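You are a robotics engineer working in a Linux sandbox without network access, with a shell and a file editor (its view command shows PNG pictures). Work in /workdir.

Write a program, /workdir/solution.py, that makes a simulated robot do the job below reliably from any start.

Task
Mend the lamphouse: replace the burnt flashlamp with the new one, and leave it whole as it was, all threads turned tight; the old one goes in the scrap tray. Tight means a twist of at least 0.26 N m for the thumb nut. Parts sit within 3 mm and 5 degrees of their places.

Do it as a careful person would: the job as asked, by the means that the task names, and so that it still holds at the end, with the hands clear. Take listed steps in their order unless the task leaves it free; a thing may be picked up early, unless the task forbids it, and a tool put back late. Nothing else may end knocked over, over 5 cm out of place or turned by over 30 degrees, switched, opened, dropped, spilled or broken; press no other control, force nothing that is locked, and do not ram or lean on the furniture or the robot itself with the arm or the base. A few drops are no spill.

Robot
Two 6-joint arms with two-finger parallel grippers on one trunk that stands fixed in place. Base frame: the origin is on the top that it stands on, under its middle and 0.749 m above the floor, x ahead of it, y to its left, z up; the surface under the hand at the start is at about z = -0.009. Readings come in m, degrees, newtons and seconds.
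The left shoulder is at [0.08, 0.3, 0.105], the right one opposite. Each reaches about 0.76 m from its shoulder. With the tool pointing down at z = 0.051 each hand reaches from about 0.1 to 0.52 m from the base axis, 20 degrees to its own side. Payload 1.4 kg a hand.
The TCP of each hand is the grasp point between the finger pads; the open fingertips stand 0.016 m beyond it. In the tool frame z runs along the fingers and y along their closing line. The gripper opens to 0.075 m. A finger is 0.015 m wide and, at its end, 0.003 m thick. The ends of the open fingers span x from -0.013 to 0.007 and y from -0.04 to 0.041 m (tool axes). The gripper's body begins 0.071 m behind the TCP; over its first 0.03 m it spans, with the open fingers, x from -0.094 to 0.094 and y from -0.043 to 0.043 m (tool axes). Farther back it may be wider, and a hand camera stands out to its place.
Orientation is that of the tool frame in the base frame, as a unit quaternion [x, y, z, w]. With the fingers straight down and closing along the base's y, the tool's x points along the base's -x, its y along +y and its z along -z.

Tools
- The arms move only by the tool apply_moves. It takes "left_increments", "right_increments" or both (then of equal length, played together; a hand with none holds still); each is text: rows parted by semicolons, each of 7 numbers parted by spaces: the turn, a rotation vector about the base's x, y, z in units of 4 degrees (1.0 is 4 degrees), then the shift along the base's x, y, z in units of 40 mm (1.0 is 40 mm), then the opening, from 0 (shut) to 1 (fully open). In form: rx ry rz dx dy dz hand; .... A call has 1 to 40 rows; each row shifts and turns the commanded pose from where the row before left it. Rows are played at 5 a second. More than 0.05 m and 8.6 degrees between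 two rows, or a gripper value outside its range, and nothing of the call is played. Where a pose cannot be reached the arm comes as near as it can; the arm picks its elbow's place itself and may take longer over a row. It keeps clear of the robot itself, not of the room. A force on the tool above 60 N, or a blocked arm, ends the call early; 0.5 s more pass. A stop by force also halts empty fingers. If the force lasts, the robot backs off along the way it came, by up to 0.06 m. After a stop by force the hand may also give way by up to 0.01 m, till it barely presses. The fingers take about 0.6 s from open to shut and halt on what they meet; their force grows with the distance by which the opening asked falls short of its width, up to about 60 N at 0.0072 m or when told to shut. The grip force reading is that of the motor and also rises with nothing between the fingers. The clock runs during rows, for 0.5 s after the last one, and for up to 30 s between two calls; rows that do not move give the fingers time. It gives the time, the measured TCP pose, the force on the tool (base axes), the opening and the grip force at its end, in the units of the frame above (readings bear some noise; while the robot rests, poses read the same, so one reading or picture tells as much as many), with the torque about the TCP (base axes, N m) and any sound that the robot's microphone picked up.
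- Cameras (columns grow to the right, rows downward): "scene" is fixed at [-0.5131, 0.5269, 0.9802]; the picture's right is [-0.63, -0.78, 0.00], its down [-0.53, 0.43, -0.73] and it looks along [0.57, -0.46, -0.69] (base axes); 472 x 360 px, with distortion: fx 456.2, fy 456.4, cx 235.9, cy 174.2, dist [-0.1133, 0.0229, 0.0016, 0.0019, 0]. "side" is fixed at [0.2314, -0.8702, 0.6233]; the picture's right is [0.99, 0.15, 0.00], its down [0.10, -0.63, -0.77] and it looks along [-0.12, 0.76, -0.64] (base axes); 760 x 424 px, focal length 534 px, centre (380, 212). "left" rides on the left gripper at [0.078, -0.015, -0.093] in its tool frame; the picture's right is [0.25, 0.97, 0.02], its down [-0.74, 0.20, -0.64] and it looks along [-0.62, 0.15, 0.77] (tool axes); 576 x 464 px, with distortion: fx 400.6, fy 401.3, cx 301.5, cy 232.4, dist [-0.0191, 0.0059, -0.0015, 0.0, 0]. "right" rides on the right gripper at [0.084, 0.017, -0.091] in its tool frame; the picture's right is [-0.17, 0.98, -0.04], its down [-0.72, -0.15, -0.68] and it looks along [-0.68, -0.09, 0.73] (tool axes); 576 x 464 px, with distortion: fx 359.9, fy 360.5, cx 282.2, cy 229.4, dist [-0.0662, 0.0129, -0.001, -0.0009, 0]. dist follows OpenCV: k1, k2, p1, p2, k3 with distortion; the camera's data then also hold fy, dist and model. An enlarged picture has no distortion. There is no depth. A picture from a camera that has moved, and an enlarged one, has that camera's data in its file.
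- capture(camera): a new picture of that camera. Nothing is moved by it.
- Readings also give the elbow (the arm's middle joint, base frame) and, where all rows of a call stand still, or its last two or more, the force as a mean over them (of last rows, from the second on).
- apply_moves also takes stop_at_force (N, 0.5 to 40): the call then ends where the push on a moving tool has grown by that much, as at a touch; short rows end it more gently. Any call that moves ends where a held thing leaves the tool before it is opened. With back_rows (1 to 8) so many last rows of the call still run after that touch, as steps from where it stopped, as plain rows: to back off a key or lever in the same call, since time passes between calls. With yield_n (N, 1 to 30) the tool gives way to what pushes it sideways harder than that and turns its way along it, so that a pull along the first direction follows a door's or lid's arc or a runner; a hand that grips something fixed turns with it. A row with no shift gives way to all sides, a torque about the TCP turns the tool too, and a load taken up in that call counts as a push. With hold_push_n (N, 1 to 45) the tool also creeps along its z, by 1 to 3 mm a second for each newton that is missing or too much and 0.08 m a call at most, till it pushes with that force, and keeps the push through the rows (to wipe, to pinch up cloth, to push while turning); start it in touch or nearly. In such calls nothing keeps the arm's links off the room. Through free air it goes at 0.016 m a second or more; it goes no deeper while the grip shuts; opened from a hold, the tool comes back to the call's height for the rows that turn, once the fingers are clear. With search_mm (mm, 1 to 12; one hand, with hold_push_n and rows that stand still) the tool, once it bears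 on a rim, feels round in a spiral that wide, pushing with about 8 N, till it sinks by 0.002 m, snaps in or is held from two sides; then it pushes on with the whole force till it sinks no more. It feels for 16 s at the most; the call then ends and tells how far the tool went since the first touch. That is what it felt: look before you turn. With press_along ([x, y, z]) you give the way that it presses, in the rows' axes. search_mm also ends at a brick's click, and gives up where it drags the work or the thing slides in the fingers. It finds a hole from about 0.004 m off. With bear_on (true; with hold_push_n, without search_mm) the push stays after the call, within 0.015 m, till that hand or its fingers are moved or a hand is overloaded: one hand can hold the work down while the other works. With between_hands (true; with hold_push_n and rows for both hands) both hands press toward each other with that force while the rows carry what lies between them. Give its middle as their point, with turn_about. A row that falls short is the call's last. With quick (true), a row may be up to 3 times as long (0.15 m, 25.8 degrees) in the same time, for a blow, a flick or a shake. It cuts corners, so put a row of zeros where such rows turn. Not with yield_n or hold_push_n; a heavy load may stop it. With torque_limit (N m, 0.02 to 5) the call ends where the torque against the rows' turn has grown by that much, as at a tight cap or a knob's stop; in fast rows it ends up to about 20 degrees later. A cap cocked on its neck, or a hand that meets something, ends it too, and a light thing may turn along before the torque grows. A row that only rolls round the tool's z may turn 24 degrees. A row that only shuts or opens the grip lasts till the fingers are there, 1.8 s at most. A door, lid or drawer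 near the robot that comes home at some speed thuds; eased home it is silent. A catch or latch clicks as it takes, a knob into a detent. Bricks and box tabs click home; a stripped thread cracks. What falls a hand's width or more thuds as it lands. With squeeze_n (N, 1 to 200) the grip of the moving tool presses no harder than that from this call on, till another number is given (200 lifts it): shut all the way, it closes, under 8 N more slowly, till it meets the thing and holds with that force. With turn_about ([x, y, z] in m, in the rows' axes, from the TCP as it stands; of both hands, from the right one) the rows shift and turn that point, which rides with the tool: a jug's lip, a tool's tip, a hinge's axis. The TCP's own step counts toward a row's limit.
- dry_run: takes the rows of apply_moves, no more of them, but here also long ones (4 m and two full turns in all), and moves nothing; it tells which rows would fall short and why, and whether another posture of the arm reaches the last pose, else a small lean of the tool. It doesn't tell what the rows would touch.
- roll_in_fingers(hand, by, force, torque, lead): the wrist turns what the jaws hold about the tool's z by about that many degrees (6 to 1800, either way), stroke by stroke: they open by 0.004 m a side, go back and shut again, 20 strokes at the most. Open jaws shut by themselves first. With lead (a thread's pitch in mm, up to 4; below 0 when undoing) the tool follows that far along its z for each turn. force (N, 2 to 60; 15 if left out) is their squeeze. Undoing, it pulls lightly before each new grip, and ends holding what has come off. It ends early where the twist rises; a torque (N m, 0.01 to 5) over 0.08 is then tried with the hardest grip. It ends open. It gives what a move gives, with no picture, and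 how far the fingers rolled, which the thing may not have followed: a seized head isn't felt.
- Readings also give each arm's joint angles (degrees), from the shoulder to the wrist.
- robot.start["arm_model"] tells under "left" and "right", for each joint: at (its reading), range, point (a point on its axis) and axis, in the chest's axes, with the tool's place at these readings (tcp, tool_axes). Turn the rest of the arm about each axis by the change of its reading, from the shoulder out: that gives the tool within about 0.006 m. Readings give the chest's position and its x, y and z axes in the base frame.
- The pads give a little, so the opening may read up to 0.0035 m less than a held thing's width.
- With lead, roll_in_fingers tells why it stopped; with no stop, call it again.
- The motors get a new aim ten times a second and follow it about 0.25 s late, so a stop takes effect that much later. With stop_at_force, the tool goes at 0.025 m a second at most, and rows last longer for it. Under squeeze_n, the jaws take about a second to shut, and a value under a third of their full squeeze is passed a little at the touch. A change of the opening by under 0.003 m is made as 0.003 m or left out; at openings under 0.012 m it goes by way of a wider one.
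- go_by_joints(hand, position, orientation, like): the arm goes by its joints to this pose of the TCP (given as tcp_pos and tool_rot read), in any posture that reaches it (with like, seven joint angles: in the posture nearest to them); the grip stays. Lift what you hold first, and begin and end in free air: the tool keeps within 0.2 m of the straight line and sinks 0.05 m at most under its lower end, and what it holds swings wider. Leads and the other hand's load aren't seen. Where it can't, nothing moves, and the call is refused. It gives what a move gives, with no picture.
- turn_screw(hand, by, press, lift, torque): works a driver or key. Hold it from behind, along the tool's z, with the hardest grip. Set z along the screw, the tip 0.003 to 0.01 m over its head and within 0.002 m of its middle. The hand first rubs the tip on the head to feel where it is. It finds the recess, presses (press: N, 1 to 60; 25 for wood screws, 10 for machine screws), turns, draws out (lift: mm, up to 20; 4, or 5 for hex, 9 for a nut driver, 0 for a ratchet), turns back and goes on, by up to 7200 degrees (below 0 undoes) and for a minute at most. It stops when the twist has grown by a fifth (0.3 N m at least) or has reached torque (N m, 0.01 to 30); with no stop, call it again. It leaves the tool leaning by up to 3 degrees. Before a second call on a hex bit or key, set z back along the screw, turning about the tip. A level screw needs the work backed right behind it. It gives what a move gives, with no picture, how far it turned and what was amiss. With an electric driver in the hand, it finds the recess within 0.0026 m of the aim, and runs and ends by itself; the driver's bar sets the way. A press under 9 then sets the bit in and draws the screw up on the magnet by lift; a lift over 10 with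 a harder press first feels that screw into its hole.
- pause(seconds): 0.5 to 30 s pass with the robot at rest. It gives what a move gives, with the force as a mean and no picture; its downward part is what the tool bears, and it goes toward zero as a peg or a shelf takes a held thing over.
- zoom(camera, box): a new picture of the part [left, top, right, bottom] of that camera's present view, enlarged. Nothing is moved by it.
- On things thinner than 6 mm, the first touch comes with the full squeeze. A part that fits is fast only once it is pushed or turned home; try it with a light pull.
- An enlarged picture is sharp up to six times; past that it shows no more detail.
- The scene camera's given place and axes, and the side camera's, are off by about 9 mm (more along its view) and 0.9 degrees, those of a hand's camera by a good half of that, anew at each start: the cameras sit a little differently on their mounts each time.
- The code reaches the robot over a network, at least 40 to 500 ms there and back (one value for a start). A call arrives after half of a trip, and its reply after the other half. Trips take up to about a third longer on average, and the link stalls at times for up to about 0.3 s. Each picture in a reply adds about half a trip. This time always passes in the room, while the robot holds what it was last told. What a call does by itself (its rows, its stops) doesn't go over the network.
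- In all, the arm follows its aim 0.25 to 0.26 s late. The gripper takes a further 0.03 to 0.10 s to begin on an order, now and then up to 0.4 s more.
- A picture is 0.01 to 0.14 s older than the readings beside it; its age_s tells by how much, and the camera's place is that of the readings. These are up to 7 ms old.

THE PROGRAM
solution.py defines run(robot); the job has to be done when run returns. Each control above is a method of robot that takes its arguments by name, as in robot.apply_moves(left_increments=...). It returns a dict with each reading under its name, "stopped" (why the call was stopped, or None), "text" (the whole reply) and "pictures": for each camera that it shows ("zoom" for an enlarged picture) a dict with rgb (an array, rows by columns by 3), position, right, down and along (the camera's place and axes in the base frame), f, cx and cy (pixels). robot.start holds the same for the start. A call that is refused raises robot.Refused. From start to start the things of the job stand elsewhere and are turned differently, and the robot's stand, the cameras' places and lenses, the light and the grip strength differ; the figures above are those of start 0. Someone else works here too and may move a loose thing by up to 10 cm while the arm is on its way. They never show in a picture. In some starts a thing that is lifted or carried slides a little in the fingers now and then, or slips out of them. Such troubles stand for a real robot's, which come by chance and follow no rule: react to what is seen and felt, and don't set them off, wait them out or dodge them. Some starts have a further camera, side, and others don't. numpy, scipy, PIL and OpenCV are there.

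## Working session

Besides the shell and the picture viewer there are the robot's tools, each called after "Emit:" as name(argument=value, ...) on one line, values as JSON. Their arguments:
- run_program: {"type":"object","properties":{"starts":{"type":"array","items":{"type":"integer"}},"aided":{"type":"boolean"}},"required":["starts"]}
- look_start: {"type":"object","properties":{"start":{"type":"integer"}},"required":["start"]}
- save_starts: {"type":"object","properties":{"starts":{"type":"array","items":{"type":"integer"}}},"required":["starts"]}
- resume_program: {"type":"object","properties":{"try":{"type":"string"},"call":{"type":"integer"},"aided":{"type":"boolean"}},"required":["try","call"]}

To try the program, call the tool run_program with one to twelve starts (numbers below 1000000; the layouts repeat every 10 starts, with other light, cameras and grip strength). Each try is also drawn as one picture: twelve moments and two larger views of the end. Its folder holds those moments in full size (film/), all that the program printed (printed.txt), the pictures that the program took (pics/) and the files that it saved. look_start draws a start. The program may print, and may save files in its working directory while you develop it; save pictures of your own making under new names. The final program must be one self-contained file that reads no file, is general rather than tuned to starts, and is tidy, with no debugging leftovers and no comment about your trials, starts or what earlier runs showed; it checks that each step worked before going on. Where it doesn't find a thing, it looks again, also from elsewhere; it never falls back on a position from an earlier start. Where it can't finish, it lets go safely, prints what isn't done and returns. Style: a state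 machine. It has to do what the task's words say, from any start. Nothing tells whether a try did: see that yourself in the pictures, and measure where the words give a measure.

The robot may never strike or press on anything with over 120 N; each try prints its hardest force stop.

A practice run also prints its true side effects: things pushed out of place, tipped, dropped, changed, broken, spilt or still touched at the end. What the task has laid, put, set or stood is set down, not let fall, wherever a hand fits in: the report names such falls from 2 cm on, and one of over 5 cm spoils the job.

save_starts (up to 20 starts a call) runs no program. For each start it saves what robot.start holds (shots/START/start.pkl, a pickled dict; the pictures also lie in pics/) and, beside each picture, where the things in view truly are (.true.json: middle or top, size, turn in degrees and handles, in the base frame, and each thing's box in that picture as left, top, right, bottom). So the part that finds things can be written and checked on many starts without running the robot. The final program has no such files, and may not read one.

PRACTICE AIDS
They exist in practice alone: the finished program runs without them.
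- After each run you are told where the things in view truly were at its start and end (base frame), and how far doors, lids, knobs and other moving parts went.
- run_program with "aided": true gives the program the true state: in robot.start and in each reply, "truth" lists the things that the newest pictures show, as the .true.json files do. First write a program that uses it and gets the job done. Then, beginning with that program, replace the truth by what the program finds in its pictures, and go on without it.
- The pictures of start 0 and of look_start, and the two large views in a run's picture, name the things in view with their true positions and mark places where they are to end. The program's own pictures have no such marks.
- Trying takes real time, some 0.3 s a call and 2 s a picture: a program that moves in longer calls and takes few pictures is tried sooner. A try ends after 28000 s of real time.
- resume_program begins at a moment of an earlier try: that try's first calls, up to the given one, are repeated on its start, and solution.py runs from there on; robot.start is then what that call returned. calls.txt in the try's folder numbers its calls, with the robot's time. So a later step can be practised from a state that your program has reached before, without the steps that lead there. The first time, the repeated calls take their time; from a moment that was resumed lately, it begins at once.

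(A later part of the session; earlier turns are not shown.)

View /workdir/view/m.png

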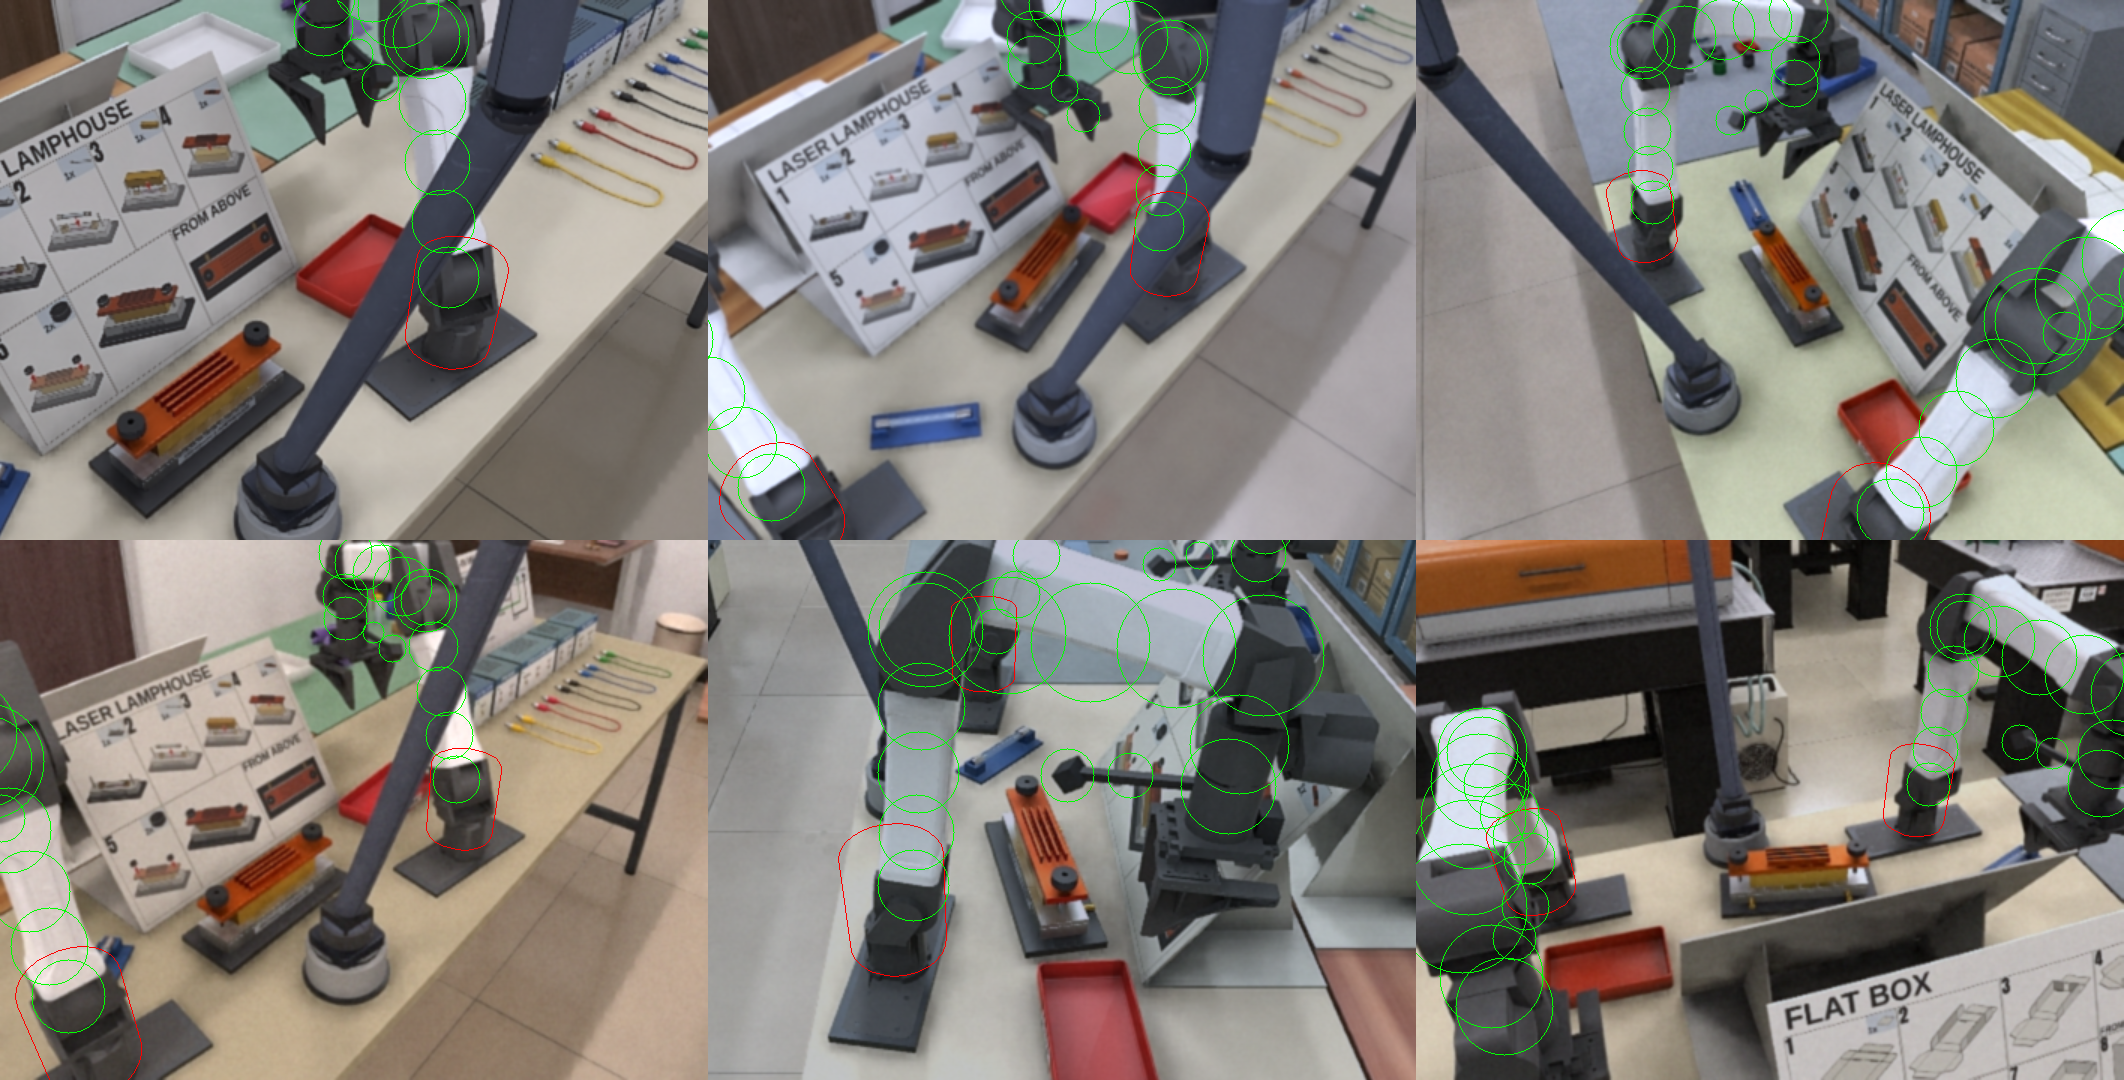

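```bash
cd /workdir && wc -l src/*.py dev/*.py
```

```text
   118 src/10_geometry.py
   137 src/20_solids.py
   153 src/25_shapes.py
   173 src/30_vision.py
   196 src/40_belief.py
   238 src/50_arm.py
    91 src/55_view.py
   172 src/60_room.py
   176 src/70_eyes.py
   414 src/80_hands.py
   120 src/90_job.py
     6 dev/build.py
    66 dev/dims.py
    16 dev/e1.py
    25 dev/e2.py
    38 dev/e3.py
    52 dev/e4.py
    65 dev/e5.py
    64 dev/e6.py
    37 dev/e7.py
    10 dev/ed.py
     4 dev/exp.py
    75 dev/fake.py
    24 dev/fk_check.py
    50 dev/hooks.py
    57 dev/lib0.py
    10 dev/mont.py
    10 dev/off.py
     9 dev/summ.py
    16 dev/t1.py
    43 dev/t10.py
    20 dev/t11.py
    25 dev/t12.py
    26 dev/t13.py
     7 dev/t14.py
    19 dev/t15.py
    28 dev/t2.py
    34 dev/t3.py
    30 dev/t4.py
    33 dev/t5.py
    23 dev/t6.py
    24 dev/t7.py
    10 dev/t8.py
    25 dev/t9.py
    29 dev/viz.py
  2998 total
```

```bash
cd /workdir && cat src/10_geometry.py src/20_solids.py src/25_shapes.py
```

```text
import cv2
import numpy as np
from scipy import ndimage
from scipy.sparse.csgraph import dijkstra
from scipy.spatial import ConvexHull
from scipy.spatial.distance import cdist
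from scipy.spatial.transform import Rotation

MM = 0.001
DEG = np.pi / 180
TURN = 2 * np.pi
EX, EY, EZ = np.eye(3)


class Trouble(Exception):
    """A step did not work out."""


# ----------------------------------------------------------------------------- rigid motions
# Poses are 4 x 4 matrices. These functions also take stacks of their arguments.

def rot(v):
    v = np.asarray(v, float)
    return Rotation.from_rotvec(v.reshape(-1, 3)).as_matrix().reshape(v.shape + (3,))


def rotvec(R):
    w = np.stack([R[..., 2, 1] - R[..., 1, 2], R[..., 0, 2] - R[..., 2, 0], R[..., 1, 0] - R[..., 0, 1]], -1)
    return unit(w) * np.arctan2(norm(w), R[..., 0, 0] + R[..., 1, 1] + R[..., 2, 2] - 1)[..., None]


def pose(p=(0, 0, 0), R=np.eye(3)):
    T = np.zeros(np.broadcast_shapes(np.shape(p)[:-1], R.shape[:-2]) + (4, 4))
    T[..., :3, :3], T[..., :3, 3], T[..., 3, 3] = R, p, 1
    return T


def inv(T):
    R = T[..., :3, :3].swapaxes(-1, -2)
    return pose(-(R @ T[..., :3, 3:])[..., 0], R)


def nudge(d):
    """The pose that shifts by d[:3] and turns by d[3:]."""
    return pose(d[..., :3], rot(d[..., 3:]))


def offset(A, B):
    """The d for which A @ nudge(d) is B."""
    D = inv(A) @ B
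    return np.concatenate([D[..., :3, 3], rotvec(D)], -1)


def apply(T, points):
    return np.asarray(points) @ T[..., :3, :3].swapaxes(-1, -2) + (T[..., None, :3, 3] if T.ndim > 2 else T[:3, 3])


def spin(axis, angle):
    return pose(R=rot(np.multiply.outer(angle, axis)))


def flat(p, yaw):
    return pose(p) @ spin(EZ, yaw)


def downward(p, yaw):
    """A tool pose that points down, with its camera toward yaw."""
    return flat(p, yaw) @ spin(EX, np.pi)


def raised(T, height):
    return pose(np.multiply.outer(height, EZ)) @ T


def spun_like(T, axis, model):
    """T, turned about its own axis so that it lies as much like the model as it can."""
    first = np.roll(axis, 1)
    second, D = np.cross(axis, first), (inv(T) @ model)[:3, :3]
    return T @ spin(axis, np.arctan2(second @ D @ first - first @ D @ second, first @ D @ first + second @ D @ second))


def between(A, B, shift, turn=7 * DEG):
    """Poses along the straight way from A to B, without A."""
    d = offset(A, B)
    count = int(max(norm(d[:3]) / shift, norm(d[3:]) / turn)) + 1
    return A @ nudge(np.outer(np.arange(1, count + 1) / count, d))


def bearing(v):
    return np.arctan2(v[..., 1], v[..., 0])


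def wrap(angle, period=TURN):
    return (angle + period / 2) % period - period / 2


def norm(v):
    return np.linalg.norm(v, axis=-1)


def unit(v):
    return v / (norm(v)[..., None] + 1e-30)


def ramp(x, low, high):
    return np.clip((x - low) / (high - low), 0, 1)


def combinations(*choices):
    """One column for each list of choices, with a row for every way to combine them."""
    return [grid.ravel() for grid in np.meshgrid(*choices, indexing="ij")]


def spread(shift, turn):
    """Six standard deviations from millimetres and degrees, each one number or three."""
    return np.concatenate([np.ones(3) * shift * MM, np.ones(3) * turn * DEG])


# ----------------------------------------------------------------------------- shapes of things

ROOM, DARK, ORANGE, GOLD, BLUE, RED, PLAIN, HAND = range(8)


class Solid:
    """Convex pieces and points along their edges. Measures are given in millimetres."""

    def __init__(self):
        self.pieces = []
        self.rods = []
        self.corners = np.zeros((0, 3))
        self.edges = np.zeros((0, 16))

    def hull(self, corners, stuff):
        corners = np.array(corners, float) * MM
        planes = np.unique(ConvexHull(corners).equations.round(7), axis=0)
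        self.pieces.append((planes, stuff))
        self.corners = np.vstack([self.corners, corners])
        return self

    def edge(self, points, tangent, face_a, face_b, stuff, weight, pitch):
        """Rows of point, tangent, the two faces' normals, stuff, weight, pitch and edge number."""
        rows = np.zeros((len(points), 16))
        rows[:, 0:3], rows[:, 3:6], rows[:, 6:9], rows[:, 9:12] = points * MM, tangent, face_a, face_b
        rows[:, 12:] = stuff, weight, pitch * MM, len(self.edges)
        if weight:
            self.edges = np.vstack([self.edges, rows])

    def line(self, a, b, face_a, face_b, stuff, weight=1.0):
        a, b = np.array(a, float), np.array(b, float)
        length = norm(b - a)
        at = np.arange(0.6, length - 0.5, 0.7)[:, None]
        self.edge(a + at * unit(b - a), unit(b - a), face_a, face_b, stuff, weight, 0.7)

    def box(self, x, y, z, stuff, weight=1.0, foot=0.0):
        """A box between the given limits; foot weighs its four lowest edges."""
        span = np.sort(np.array([x, y, z], float))
        for along in range(3):
            i, j = [k for k in range(3) if k != along]
            for si in (0, 1):
                for sj in (0, 1):
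                    ends = np.zeros((2, 3))
                    ends[:, along], ends[:, i], ends[:, j] = span[along], span[i, si], span[j, sj]
                    self.line(*ends, np.eye(3)[i] * (2 * si - 1), np.eye(3)[j] * (2 * sj - 1), stuff,
                              weight * (foot if j == 2 and not sj else 1))
        return self.hull([(a, b, c) for a in x for b in y for c in z], stuff)

    def taper(self, low, high, stuff, weight=1.0, end=0.0):
        """The piece between two four-cornered sections; end weighs the edges of the first one."""
        low, high = np.array(low, float), np.array(high, float)
        middle = (low + high).mean(0) / 2
        sides = unit(np.cross(np.roll(high, -1, 0) - low, high - np.roll(low, -1, 0)))
        sides *= np.sign(((low - middle) * sides).sum(1))[:, None]
        cap = unit(np.cross(low[2] - low[0], low[3] - low[1]))
        cap *= np.sign((low[0] - middle) @ cap)
        for k in range(4):
            self.line(low[k], high[k], sides[k - 1], sides[k], stuff, weight)
            self.line(low[k - 1], low[k], sides[k - 1], cap, stuff, weight * end)
        return self.hull(np.vstack([low, high]), stuff)

    @staticmethod
    def spokes(axis, count):
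        angle = np.arange(count)[:, None] * 2 * np.pi / count
        first = np.roll(axis, 1)
        return np.cos(angle) * first + np.sin(angle) * np.cross(axis, first)

    def ring(self, centre, axis, radius, stuff, weight=1.0, hole=False):
        out = self.spokes(axis, int(2 * np.pi * radius / 0.5))
        self.edge(np.add(centre, radius * out), np.cross(axis, out), axis, axis if hole else out,
                  stuff, weight, 0.5)
        return self

    def rod(self, a, b, radius, stuff, weight=1.0, rims=(1.0, 1.0)):
        a, b = np.array(a, float), np.array(b, float)
        axis = unit(b - a)
        self.ring(a, -axis, radius, stuff, weight * rims[0])
        self.ring(b, axis, radius, stuff, weight * rims[1])
        self.rods.append((a * MM, b * MM, radius * MM, stuff, weight))
        out = radius * self.spokes(axis, 16)
        return self.hull(np.vstack([a + out, b + out]), stuff)

    def edges_from(self, eye):
        """All edge rows, with the outlines that the rods have for an eye at this place."""
        found = [self.edges]
        for a, b, radius, stuff, weight in self.rods:
            axis = unit(b - a)
            across = (eye - a) - axis * ((eye - a) @ axis)
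            cos = radius / max(norm(across), 1e-9)
            if cos >= 1 or not weight:
                continue
            at = np.arange(0.6 * MM, norm(b - a) - 0.5 * MM, 0.5 * MM)[:, None]
            for side in (-1, 1):
                out = cos * unit(across) + side * np.sqrt(1 - cos ** 2) * np.cross(axis, unit(across))
                lean = 0.05 * unit(across - radius * out)
                rows = np.zeros((len(at), 16))
                rows[:, 0:3], rows[:, 3:6] = a + at * axis + radius * out, axis
                rows[:, 6:9], rows[:, 9:12] = out + lean, out - lean
                rows[:, 12:] = stuff, weight, 0.5 * MM, len(self.edges) + len(found)
                found.append(rows)
        return np.vstack(found)

    def bounds(self):
        return self.corners.min(0), self.corners.max(0)

    def frame(self, step=0.015):
        """Points around the lower and the upper rim of the bounding box."""
        low, high = self.bounds()
        x, y = [np.linspace(low[k], high[k], int((high[k] - low[k]) / step) + 2) for k in (0, 1)]
        z = low[2], high[2]
        return np.hstack([combinations(x, y[[0, -1]], z), combinations(x[[0, -1]], y[1:-1], z)]).T

    def hit(self, eye, rays):
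        """How far each ray from the eye goes till it meets this solid, and the stuff it meets."""
        nearest, met = np.full(len(rays), np.inf), np.full(len(rays), ROOM)
        walls = (np.array(self.bounds())[:, None] - eye) / (rays + 1e-12)
        near = np.flatnonzero(walls.min(0).max(1, initial=0) < walls.max(0).min(1))
        for planes, stuff in self.pieces if len(near) else ():
            slope = rays[near] @ planes[:, :3].T + 1e-12
            reach = -(planes[:, :3] @ eye + planes[:, 3]) / slope
            enter = np.where(slope < 0, reach, 0).max(1, initial=0)
            first = (enter < np.where(slope > 0, reach, np.inf).min(1)) & (enter < nearest[near])
            nearest[near[first]], met[near[first]] = enter[first], stuff
        return nearest, met

    def distance(self, points):
        """At least how far points are from this solid; below zero inside it."""
        low, high = self.bounds()
        distance = norm(np.maximum(np.maximum(low - points, points - high), 0))
        near = distance < 0.09
        if near.any():
            close = points[near].T
            least = np.min([(planes[:, :3] @ close + planes[:, 3:]).max(0) for planes, _ in self.pieces], 0)
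            distance[near] = np.where(distance[near] > 0, np.maximum(least, distance[near]), least)
        return distance


# Measures of the lamphouse at scale 1, in metres. A part's frame lies under its middle, with x along
# its length; a lamp's frame lies on its axis.
STUD_X = 0.085
STUD_TOP = 0.0813
LAMP_Z = 0.048
HOOD_Z = 0.034
PLATE_Z = 0.062
NUT_Z = 0.070
CRADLE_Z = 0.020
TRAY_Z = 0.011
PITCH = 0.001
THREAD = 0.0055


def pockets(solid, x, y, z, stuff):
    """Adds the two pockets that take a lamp's caps."""
    for end in (-1, 1):
        solid.box((end * x[0], end * x[2]), (-y[1], y[1]), z[:2], stuff, 0.5, foot=1)
        solid.box((end * x[1], end * x[2]), (-y[1], y[1]), z[1:], stuff, 0.5)
        for side in (-1, 1):
            solid.box((end * x[0], end * x[1]), (side * y[0], side * y[1]), z[1:], stuff, 0.5)
    return solid


def body_shape():
    body = Solid().box((-115, 115), (-44.9, 44.9), (0.5, 11.4), DARK, foot=0.3)
    body.box((-100, 100), (-26, 26), (11.4, 34), PLAIN)
    for end in (-1, 1):
        body.rod((end * 85, 0, 34), (end * 85, 0, 80.3), 3, PLAIN, 0.6, rims=(0, 0))
        body.ring((end * 85, 0, 81.3), EZ, 2, PLAIN, hole=True)
        body.rod((end * 70, 26, 20.2), (end * 70, 41.4, 20.2), 4.25, GOLD, rims=(0, 1))
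        body.line((-40, end * 6.1, 34), (40, end * 6.1, 34), EZ, EZ, PLAIN, 0.5)
        body.line((end * 40, -26, 34), (end * 40, 26, 34), EZ, EZ, PLAIN, 0.5)
    return pockets(body, (45.2, 60.8, 63.9), (6.55, 9.3), (34, 42.3, 49), GOLD)


def cradle_shape():
    cradle = Solid().box((-70, 70), (-23.9, 23.9), (0.5, 4.8), BLUE, foot=0.3)
    return pockets(cradle, (46.1, 62.1, 66), (7.05, 10.9), (4.8, 14, 20), BLUE)


def lamp_shape():
    lamp = Solid().rod((-42, 0, 0), (42, 0, 0), 5, PLAIN, 0.6, rims=(0, 0))
    for end in (-1, 1):
        lamp.rod((end * 43, 0, 0), (end * 59.2, 0, 0), 6, PLAIN)
    return lamp


def hood_shape():
    return Solid().box((-71, 71), (-16.85, 16.85), (0, 27.8), GOLD, foot=0.3)


def plate_shape():
    plate = Solid().box((-100, 100), (-21.9, 21.9), (0.3, 8), ORANGE, foot=0.7)
    for y in (-13.5, -4.5, 4.5, 13.5):
        plate.box((-45, 45), (y - 1.35, y + 1.35), (8, 18), ORANGE, 0.4)
    for x in (-85, 85):
        plate.ring((x, 0, 8), EZ, 3.9, PLAIN, hole=True)
    return plate


def nut_shape():
    nut = Solid().rod((0, 0, 5.9), (0, 0, 16), 13.7, DARK).rod((0, 0, 0), (0, 0, 5.9), 7, DARK, 0.3, rims=(1, 0))
    return nut.ring((0, 0, 16.3), EZ, 3.1, DARK, hole=True)


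def tray_shape():
    tray = Solid().box((-87, 87), (-47.5, 47.5), (0, 3), RED, 0)
    for side in (-1, 1):
        tray.box((side * 83, side * 87), (-47.5, 47.5), (0, 27), RED, 0)
        tray.box((-87, 87), (side * 43.5, side * 47.5), (0, 27), RED, 0)
        for z, face, weight in ((27, EZ, 0.6), (1, -EZ, 0.2)):
            tray.line((-78, side * 47.5, z), (78, side * 47.5, z), face, side * EY, RED, weight)
            tray.line((side * 87, -39, z), (side * 87, 39, z), face, side * EX, RED, weight)
    return tray


# The leaflet is an A3 sheet on a stand. LEAFLET_INK tells how dark its print is, in squares of 15 mm.
LEAFLET_LEAN = 28 * DEG
LEAFLET_INK = """
    ..11212..1222121221.........
    .222322112221222221.........
    .2...1231.....3....214...12.
    .1...122...1..2...1122...11.
    ............................
    .........1.....131....542...
    .142....1221...2454...24651.
    .465431134321.23323..23333..
    ...2563...2331..23331.23423.
    .........................2..
    11....1...........111....1..
    23...481.........122312222..
    11...11..52.................
    ..1......57752....111111111.
    ..2.....24667753.1767777767.
    .14433.167655663.1776666677.
    .34333...147754441766777677.
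    ..13432.....2575..233333333.
    .....1...........1..........
    ............................
"""


def on_leaflet(across, up):
    return np.stack(np.broadcast_arrays(across, up * np.sin(LEAFLET_LEAN) - 96.5, up * np.cos(LEAFLET_LEAN) + 1), -1)


def leaflet_shape():
    face = np.array([0, -np.cos(LEAFLET_LEAN), np.sin(LEAFLET_LEAN)])
    leaflet = Solid().hull([corner for x in (-210, 210)
                            for corner in (on_leaflet(x, 0), on_leaflet(x, 297), (x, 96.5, 0))], PLAIN)
    for left, right, low, high in ((-210, 210, 0, 297), (-201, 201, 7, 267), (-101.5, 52, 7, 138), (58, 195.5, 38, 92)):
        corners = on_leaflet(np.array([left, right, right, left]), np.array([low, low, high, high]))
        for k in range(4):
            leaflet.line(corners[k - 1], corners[k], face, face, PLAIN, 0.3)
    return leaflet


def stand_shape():
    """The robot's own mast and the feet of its arms, in the base frame."""
    stand = Solid().rod((0, 0, -10), (0, 0, 50), 55, HAND, 0).rod((0, 0, 50), (0, 0, 110), 45, HAND, 0)
    stand.hull([(x + back, y, z) for x in (-24, 24) for y in (-24, 24) for back, z in ((0, 90), (-170, 600))], HAND)
    for y in (-300, 300):
        stand.box((22, 98), (y - 102, y + 102), (-10, 26), HAND, 0).rod((60, y, 26), (60, y, 140), 50, HAND, 0)
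    return stand


def finger_shape(gap):
    """Both fingers and the rail above them, in the tool's frame."""
    sections = [(16, 7.4, -2.5, -0.83, 1.65, 0), (14, 7.7, -5.8, -0.83, 2.08, 0),
                (-11, 8.5, -27.3, -0.2, 6.32, 0.44), (-51.2, 9.6, -64.3, 2.92, 22.94, 1.43)]
    fingers, half = Solid(), gap / 2 / MM
    for side in (-1, 1):
        end, tip, waist, root = [[(front, side * (half + inner), z), (front - bevel, side * (half + outer), z),
                                  (back, side * (half + outer), z), (back, side * (half + inner), z)]
                                 for z, front, back, inner, outer, bevel in sections]
        fingers.taper(end, tip, HAND, end=1).taper(tip, waist, HAND).taper(waist, root, HAND, 0.5)
        fingers.box((-105, 10.6), (side * half, side * (half + 24)), (-61, -51), HAND, 0)
    return fingers.box((-95, 9), (-45, 45), (-80, -55), HAND, 0)


def hand_balls(gap, camera_y):
    """Rows of centre and radius of balls that cover a hand, in the tool's frame."""
    half = gap / 2 / MM
    finger = [(3, 1, 17, 3.2), (-7, 1, 15, 3.2), (3, 1, 6, 5), (-10, 1, 6, 5), (3, 3, -8, 6), (-10, 3, -8, 6),
              (-22, 3, -8, 6), (0, 7, -28, 10), (-20, 7, -28, 10), (-38, 7, -28, 10),
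              (-2, 12, -56, 17), (-32, 12, -56, 17), (-62, 12, -56, 17), (-93, 12, -58, 17)]
    balls = [(x, side * (half + y), z, radius) for side in (-1, 1) for x, y, z, radius in finger]
    balls += [(x, y, -80, 28) for x in (-75, -42, -10) for y in (-22, 22)]
    balls += [(-44, 0, -120, 40), (-44, 0, -160, 40), (35, camera_y / MM / 2, -115, 20), (88, camera_y / MM, -102, 24)]
    return np.array(balls) * MM
```

```bash
cd /workdir && cat src/30_vision.py src/40_belief.py
```

```text
# ----------------------------------------------------------------------------- pictures

def looks_like(rgb, stuff):
    """From 0 to 1, how well colours suit a stuff."""
    r, g, b = np.moveaxis(rgb + 2.0, -1, 0)
    if stuff == ORANGE:
        return ramp(b / r, 0.55, 0.35) * ramp(g / r, 0.75, 0.6) * ramp((g - b) / r, 0.05, 0.13)
    if stuff == GOLD:
        return ramp(b / r, 0.68, 0.48) * ramp(g / r, 0.52, 0.64)
    if stuff == BLUE:
        return ramp(r / b, 0.78, 0.58)
    if stuff == RED:
        return ramp(g / r, 0.68, 0.52) * ramp(b / r, 0.75, 0.6) * ramp((g - b) / r, 0.19, 0.11)
    if stuff in (DARK, HAND):
        most, least = np.maximum(np.maximum(r, g), b), np.minimum(np.minimum(r, g), b)
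        return ramp(most, 170, 120) * ramp((least + 8) / (most + 8), 0.42, 0.62)
    return np.ones_like(r)


class Picture:
    """A picture with its lens, and the place that the robot gives for its camera."""

    def __init__(self, data, gain=None):
        rgb = np.asarray(data["rgb"], np.float32)
        if gain is None:
            level = np.percentile(rgb, 75, axis=(0, 1))
            gain = 170 / np.clip(level, 0.94 * level.mean(), 1.06 * level.mean())
        self.gain = np.float32(gain)
        self.rgb = cv2.GaussianBlur(rgb * self.gain, (0, 0), 0.7)
        self.size = np.array(self.rgb.shape[1::-1])
        self.focal = np.array([data["f"], data.get("fy", data["f"])], float)
        self.centre = np.array([data["cx"], data["cy"]], float) - 0.5
        self.dist = np.array(data.get("dist", np.zeros(5)), float)
        axes = np.array([data["right"], data["down"], data["along"]], float).T
        self.given = pose(data["position"], Rotation.from_matrix(axes).as_matrix())

    def project(self, points):
        """Pixels of points in the camera's frame."""
        points = np.asarray(points, float)
        x, y = np.moveaxis(np.clip(points[..., :2] / np.maximum(points[..., 2:], 1e-4), -1.6, 1.6), -1, 0)
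        k1, k2, p1, p2, k3 = self.dist
        rr = x * x + y * y
        grow = 1 + rr * (k1 + rr * (k2 + rr * k3))
        bent = np.stack([x * grow + 2 * p1 * x * y + p2 * (rr + 2 * x * x),
                         y * grow + p1 * (rr + 2 * y * y) + 2 * p2 * x * y], -1)
        return bent * self.focal + self.centre

    def rays(self, pixels):
        """Unit rays in the camera's frame."""
        plain = (np.reshape(pixels, (-1, 1, 2)) - self.centre) / self.focal
        straight = cv2.undistortPoints(plain, np.eye(3), self.dist)[:, 0]
        return unit(np.column_stack([straight, np.ones(len(straight))]))

    def shows(self, pixels, margin=3):
        return ((pixels > margin) & (pixels < self.size - 1 - margin)).all(-1)

    def colours(self, pixels):
        return cv2.remap(self.rgb, pixels.astype(np.float32), None, cv2.INTER_LINEAR,
                         borderMode=cv2.BORDER_REPLICATE)


def first_hit(placed, rays):
    """Depth and stuff along rays, among pairs of a solid and its map into the camera's frame."""
    nearest, met = np.full(len(rays), np.inf), np.full(len(rays), ROOM)
    for solid, T in placed:
        back = np.linalg.inv(T)
        depth, stuff = solid.hit(back[:3, 3], rays @ back[:3, :3].T)
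        met = np.where(depth < nearest, stuff, met)
        nearest = np.minimum(depth, nearest)
    return nearest, met


class Outline:
    """The edge points of one solid that should show in a picture, and the picture's edges near them."""

    STEP = 5.0
    CHOICES = 5

    def __init__(self, picture, solid, T, placed):
        eye = np.linalg.inv(T)[:3, 3]
        rows = solid.edges_from(eye)
        to_eye = unit(eye - rows[:, :3])
        facing = np.stack([(to_eye * rows[:, 6:9]).sum(1), (to_eye * rows[:, 9:12]).sum(1)], 1)
        points = apply(T, rows[:, :3])
        pixels = picture.project(points)
        run = picture.project(points + rows[:, 3:6] @ T[:3, :3].T * rows[:, 14:15]) - pixels
        keep = (facing.max(1) > 0) & (points[:, 2] > 0.02) & picture.shows(pixels)
        way = np.cumsum(norm(run) * keep) // self.STEP
        keep &= np.diff(way, prepend=0) > 0
        rows, points, pixels, run, facing = rows[keep], points[keep], pixels[keep], run[keep], facing[keep]
        self.count = len(rows)
        if not self.count:
            return
        normal = unit(run[:, ::-1] * (1, -1))
        outward = picture.project(points + (rows[:, 6:9] + rows[:, 9:12]) @ T[:3, :3].T * 1e-4) - pixels
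        normal *= np.where((normal * outward).sum(1) < 0, -1, 1)[:, None]
        depth, behind = first_hit(placed, picture.rays(pixels + normal))
        distance = norm(points)
        stuff = rows[:, 12].astype(int)
        keep = depth > distance * (1 - 2.5 / picture.focal[0]) - 0.5 * MM
        keep &= ~(np.isin(stuff, (DARK, HAND)) & (behind == HAND))
        behind = np.where(facing.min(1) > 0, stuff, behind)
        keep &= (stuff != RED) | (behind != RED)
        self.count = int(keep.sum())
        if not self.count:
            return
        self.picture, self.local, self.points = picture, rows[keep, :3], points[keep]
        self.pixels, self.normal, self.stuff, self.edge = pixels[keep], normal[keep], stuff[keep], rows[keep, 15]
        self.behind, self.lengthwise = behind[keep], np.abs(rows[keep, 3]) > 0.7
        _, edge, members = np.unique(self.edge, return_inverse=True, return_counts=True)
        self.weight = rows[keep, 13] * np.where(self.behind == self.stuff, 0.4, 1.0) / (1 + members[edge] / 15)
        self.stuff[(facing[keep].max(1) < 0.35) & np.isin(self.stuff, (GOLD, ORANGE, BLUE, RED))] = PLAIN
        self.blur = np.hypot(0.7, 0.15 * MM * picture.focal[0] / np.median(distance))

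    def search(self, reach):
        """The strongest fitting changes of colour along each point's normal."""
        reach = int(np.ceil(reach))
        steps = np.arange(-reach - 3, reach + 4)[None, :, None]
        line = self.pixels[:, None] + steps * self.normal[:, None]
        tangent = self.normal[:, None, ::-1] * (1, -1)
        rgb = np.mean([self.picture.colours(line + k * tangent) for k in (-2, -1, 0, 1, 2)], 0)
        slope = norm(rgb[:, 3:-1] - rgb[:, 1:-3])
        inner, outer = rgb[:, :-4], rgb[:, 4:]
        strength = slope / (slope + 4 + 0.04 * (inner + outer).mean(2))
        for stuff in np.unique(self.stuff):
            own = self.stuff == stuff
            strength[own] *= 0.05 + 0.95 * looks_like(inner[own], stuff)
        for stuff in (ORANGE, BLUE, DARK):
            beyond = self.behind == stuff
            strength[beyond] *= 0.3 + 0.7 * looks_like(outer[beyond], stuff)
        for stuff in (ORANGE, BLUE, GOLD, RED):
            ends = (self.stuff == stuff) & (self.behind != stuff)
            strength[ends] *= 1 - 0.7 * looks_like(outer[ends], stuff)
        dark = np.isin(self.stuff, (DARK, HAND)) & (self.behind == ROOM)
        strength[dark] *= np.where(outer[dark].sum(2) > inner[dark].sum(2), 1, 0.15)
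        before, here, after = slope[:, :-2], slope[:, 1:-1], slope[:, 2:]
        strength = strength[:, 1:-1] * ((here > before) & (here >= after)) * ramp(here, 2, 6)
        place = np.arange(-reach, reach + 1) + 0.5 * (after - before) / np.maximum(2 * here - before - after, 1e-6)
        best = np.argsort(-strength, 1)[:, :self.CHOICES]
        self.strength = np.take_along_axis(strength, best, 1)
        self.place = np.clip(np.take_along_axis(place, best, 1), -reach - 1, reach + 1)

    def slopes(self, changes):
        """How the points move along their normals with each change (3 x 4 x n) of the solid's map."""
        lens = np.stack([((self.picture.project(self.points + 1e-5 * axis) - self.pixels) * self.normal).sum(1)
                         for axis in np.eye(3)], 1) / 1e-5
        local = np.column_stack([self.local, np.ones(self.count)])
        return (lens[:, :, None] * local[:, None]).reshape(-1, 12) @ changes.reshape(12, -1)

    def support(self):
        """From 0 to 1 for each point, whether an edge lies where it is expected."""
        self.search(3 * self.blur)
        return ramp((self.strength * np.exp(-0.5 * (self.place / self.blur) ** 2)).max(1), 0.1, 0.3)


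def align(slopes, place, strength, weight, prior_mean, starts, widths):
    """Finds the step that puts most points on edges; its prior is the unit normal law.

    Returns the step, and the trust that each point earns."""
    steps = np.array(starts, float)
    eye = np.eye(slopes.shape[1])
    for width in widths:
        miss = place - (steps @ slopes.T)[:, :, None]
        pull = strength * np.exp(-0.5 * np.minimum((miss / width) ** 2, 60))
        total = pull.sum(2) + 1e-12
        target = (pull * place).sum(2) / total
        trust = weight * total / (total + 0.08)
        weighted = slopes.T * (trust / width ** 2)[:, None]
        steps = np.linalg.solve(weighted @ slopes + eye, weighted @ target[:, :, None] + prior_mean[:, None])[:, :, 0]
    best = np.argmax((weight * np.log(pull.max(2) + 0.08)).sum(1) - 0.5 * ((steps - prior_mean) ** 2).sum(1))
    return steps[best], trust[best]


# ----------------------------------------------------------------------------- what the robot believes

class Belief:
    """One Kalman filter over the errors of arms and cameras, the parts' scale and the things' poses."""

    def __init__(self):
        self.x, self.P = np.zeros(0), np.zeros((0, 0))
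        self.random = np.random.default_rng(0)
        self.table_slot = self.add([0.008])

    def add(self, sigma):
        slot = slice(len(self.x), len(self.x) + len(sigma))
        self.x, self.P = np.pad(self.x, (0, len(sigma))), np.pad(self.P, (0, len(sigma)))
        self.loosen(slot, sigma)
        return slot

    def loosen(self, slot, sigma, keep=1.0):
        """Keeps that share of what is known of a slot, and adds doubt."""
        self.x, self.P = self.x.copy(), self.P.copy()
        self.x[slot] *= keep
        self.P[slot] *= keep
        self.P[:, slot] *= keep
        self.P[slot, slot] += np.diag(np.square(sigma))

    def value(self, slot, x=None):
        return (self.x if x is None else x)[..., slot]

    def pose(self, x=None):
        """The frame of the table's top."""
        return pose(EZ * (self.value(self.table_slot, x) - 0.007))

    def match(self, picture, camera, things, screens, within):
        """Fits the things' edges to those within that distance. Nothing is believed until the Match is accepted."""
        def seen(x, which):
            back = inv(camera.pose(x))
            return np.array([back @ thing.placed(x) for thing in which])

        def outlines(x):
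            placed = list(zip([thing.solid for thing in things + screens], seen(x, things + screens)))
            return [Outline(picture, solid, T, placed) for solid, T in placed[:len(things)]]

        root = np.linalg.cholesky(self.P + 1e-14 * np.eye(len(self.x)))
        z, reach = np.zeros(len(self.x)), None
        while True:
            x = self.x + root @ z
            lines = outlines(x)
            shown = [k for k, line in enumerate(lines) if line.count]
            if sum(line.count for line in lines) < 12:
                return Match(self, things, lines)
            changes = np.moveaxis(seen(x + 1e-3 * root.T, things) - seen(x, things)[:, None], 1, -1)[:, :3] / 1e-3
            slopes = np.vstack([lines[k].slopes(changes[k]) for k in shown])
            blur = np.mean([lines[k].blur for k in shown])
            widest = np.clip(within * picture.focal[0] / np.median(norm(lines[shown[0]].points)), 8, 80)
            reach = reach / 2.2 if reach else np.clip(2.5 * np.percentile(norm(slopes), 85), 6 * blur, widest)
            for k in shown:
                lines[k].search(max(reach, 3 * blur))
            place, strength, weight = [np.concatenate([getattr(lines[k], name) for k in shown])
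                                       for name in ("place", "strength", "weight")]
            ways = np.linalg.eigh(slopes.T @ slopes)[1][:, -6 * len(shown):]
            slopes = slopes @ ways
            starts = self.random.normal(size=(int(2 * reach) if reach > 4 * blur else 0, ways.shape[1]))
            starts *= np.minimum(1.2, 0.4 * reach / np.sqrt(np.square(starts @ slopes.T).mean(1)))[:, None]
            step, trust = align(slopes, place, strength, weight, -z @ ways,
                                np.vstack([np.zeros(ways.shape[1]), starts]),
                                np.geomspace(max(reach / 4, blur), max(reach / 25, blur), 14))
            z = z + ways @ step
            if reach < 3 * blur:
                break
        x = self.x + root @ z
        known = ways @ ((slopes.T * (0.5 * trust / blur ** 2)) @ slopes) @ ways.T
        return Match(self, things, outlines(x), x, root @ np.linalg.solve(np.eye(len(z)) + known, root.T), norm(z))


class Match:
    """A fit to one picture: the belief it leads to, and which of the expected edges were found."""

    def __init__(self, belief, things, lines, x=None, P=None, surprise=0.0):
        self.belief, self.lines, self.x, self.P, self.surprise = belief, lines, x, P, surprise
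        self.tally = {thing: np.zeros((2, 2)) for thing in things}
        for thing, line in zip(things, lines):
            if line.count and x is not None:
                groups = np.stack([line.lengthwise, ~line.lengthwise], 1)
                self.tally[thing] = np.array([line.weight * line.support(), line.weight]) @ groups

    def count(self, *things):
        """The edges found and expected, each lengthwise and crosswise."""
        return sum(self.tally[thing] for thing in things or self.tally)

    def share(self, *things):
        found, expected = self.count(*things)
        return ((found + 3 * found.sum() / (expected.sum() + 0.5)) / (expected + 3)).min()

    def merit(self):
        found, expected = self.count().sum(1)
        return 2 * found - expected

    def good(self, least):
        return self.share() >= least and self.surprise < 7

    def accept(self):
        self.belief.x, self.belief.P = self.x, (self.P + self.P.T) / 2


class Thing:
    """A solid whose pose is known against a parent: the table, another thing or a hand.

    Without a parent it has yet to be found. size is the slot of its scale. Its mark is the patch
    of colour by which it is sought: stuff, length, width and height over the table in mm."""

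    def __init__(self, belief, name, solid, size, mark=None):
        self.belief, self.name, self.solid, self.size, self.mark = belief, name, solid, size, mark
        self.parent, self.base = None, np.eye(4)
        self.slot = belief.add(spread(1, 1))

    def put(self, parent, base, sigma):
        """Against another thing, base is given at scale 1."""
        self.parent, self.base = parent, base
        self.belief.loosen(self.slot, sigma, keep=0)

    def doubt(self, shift, turn):
        self.belief.loosen(self.slot, spread(shift, turn))

    def scales(self, x=None):
        return np.ones(3) + self.belief.value(self.size, x)

    def scale(self):
        return self.scales().mean()

    def spot(self, base, x=None):
        """The pose in the room of a place on this thing."""
        return self.pose(x) @ pose(self.scales(x) * base[..., :3, 3], base[..., :3, :3])

    def pose(self, x=None):
        origin = self.parent.spot(self.base, x) if isinstance(self.parent, Thing) else self.parent.pose(x) @ self.base
        return origin @ nudge(self.belief.value(self.slot, x))

    def placed(self, x=None):
        """The map from the solid's own measures into the room."""
        return self.pose(x) @ pose(R=self.scales(x)[..., None] * np.eye(3))

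    def rim(self, step=0.015):
        return apply(self.placed(), self.solid.frame(step))

    def distance(self, points):
        return self.solid.distance(apply(np.linalg.inv(self.placed()), points)) * self.scale()

    def lowest(self):
        """The thing at the bottom of the pile that this one is in."""
        return self.parent.lowest() if isinstance(self.parent, Thing) else self


class Part(Thing):
    """A thing that the hands take, by its width and with the fingertips at the height tips.

    It belongs at seat on the lamphouse, and is guided for the last way down, which is entry."""

    def __init__(self, *described, seat, entry, width, tips, squeeze, round_about=False):
        super().__init__(*described)
        self.seat, self.entry, self.width, self.tips, self.squeeze = pose(seat), entry, width, tips, squeeze
        self.turns = spin(EZ, np.linspace(0, TURN, 18 if round_about else 2, endpoint=False))
        self.taken_from = None

    def opening(self):
        return self.width * self.scale() + 0.015


class Camera:
    """A camera on an arm or in the room, whose given place is a little off."""

    def __init__(self, robot, belief, name, arm=None):
        self.robot, self.belief, self.name, self.arm = robot, belief, name, arm
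        self.lens = Picture(robot.capture(camera=name)["pictures"][name])
        self.mount = inv(arm.read_pose(arm.q)) @ self.lens.given if arm else self.lens.given
        self.slot = belief.add(spread((4, 4, 6), 0.3) if arm else spread((7, 7, 12), 0.9))

    def pose(self, x=None, q=None):
        bracket = self.arm.pose(x, q) @ inv(Arm.TO_FINGERS) if self.arm else np.eye(4)
        return bracket @ self.mount @ nudge(self.belief.value(self.slot, x))

    def shoot(self, points=None):
        """A new picture, enlarged around these points of the room if there are any."""
        if points is None:
            data = self.robot.capture(camera=self.name)["pictures"][self.name]
        else:
            size = self.lens.size
            pixels = np.clip(self.lens.project(apply(inv(self.pose()), points)), 0, size)
            half = size / 2 * np.clip(((np.ptp(pixels, axis=0) + 30) / size).max(), 1 / 6, 0.9)
            middle = np.clip((pixels.min(0) + pixels.max(0)) / 2, half, size - half)
            box = [int(v) for v in (*(middle - half), *(middle + half))]
            data = self.robot.zoom(camera=self.name, box=box)["pictures"]["zoom"]
        picture = Picture(data, self.lens.gain)
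        if self.arm:
            self.arm.note(picture.given @ inv(self.mount))
        return picture
```

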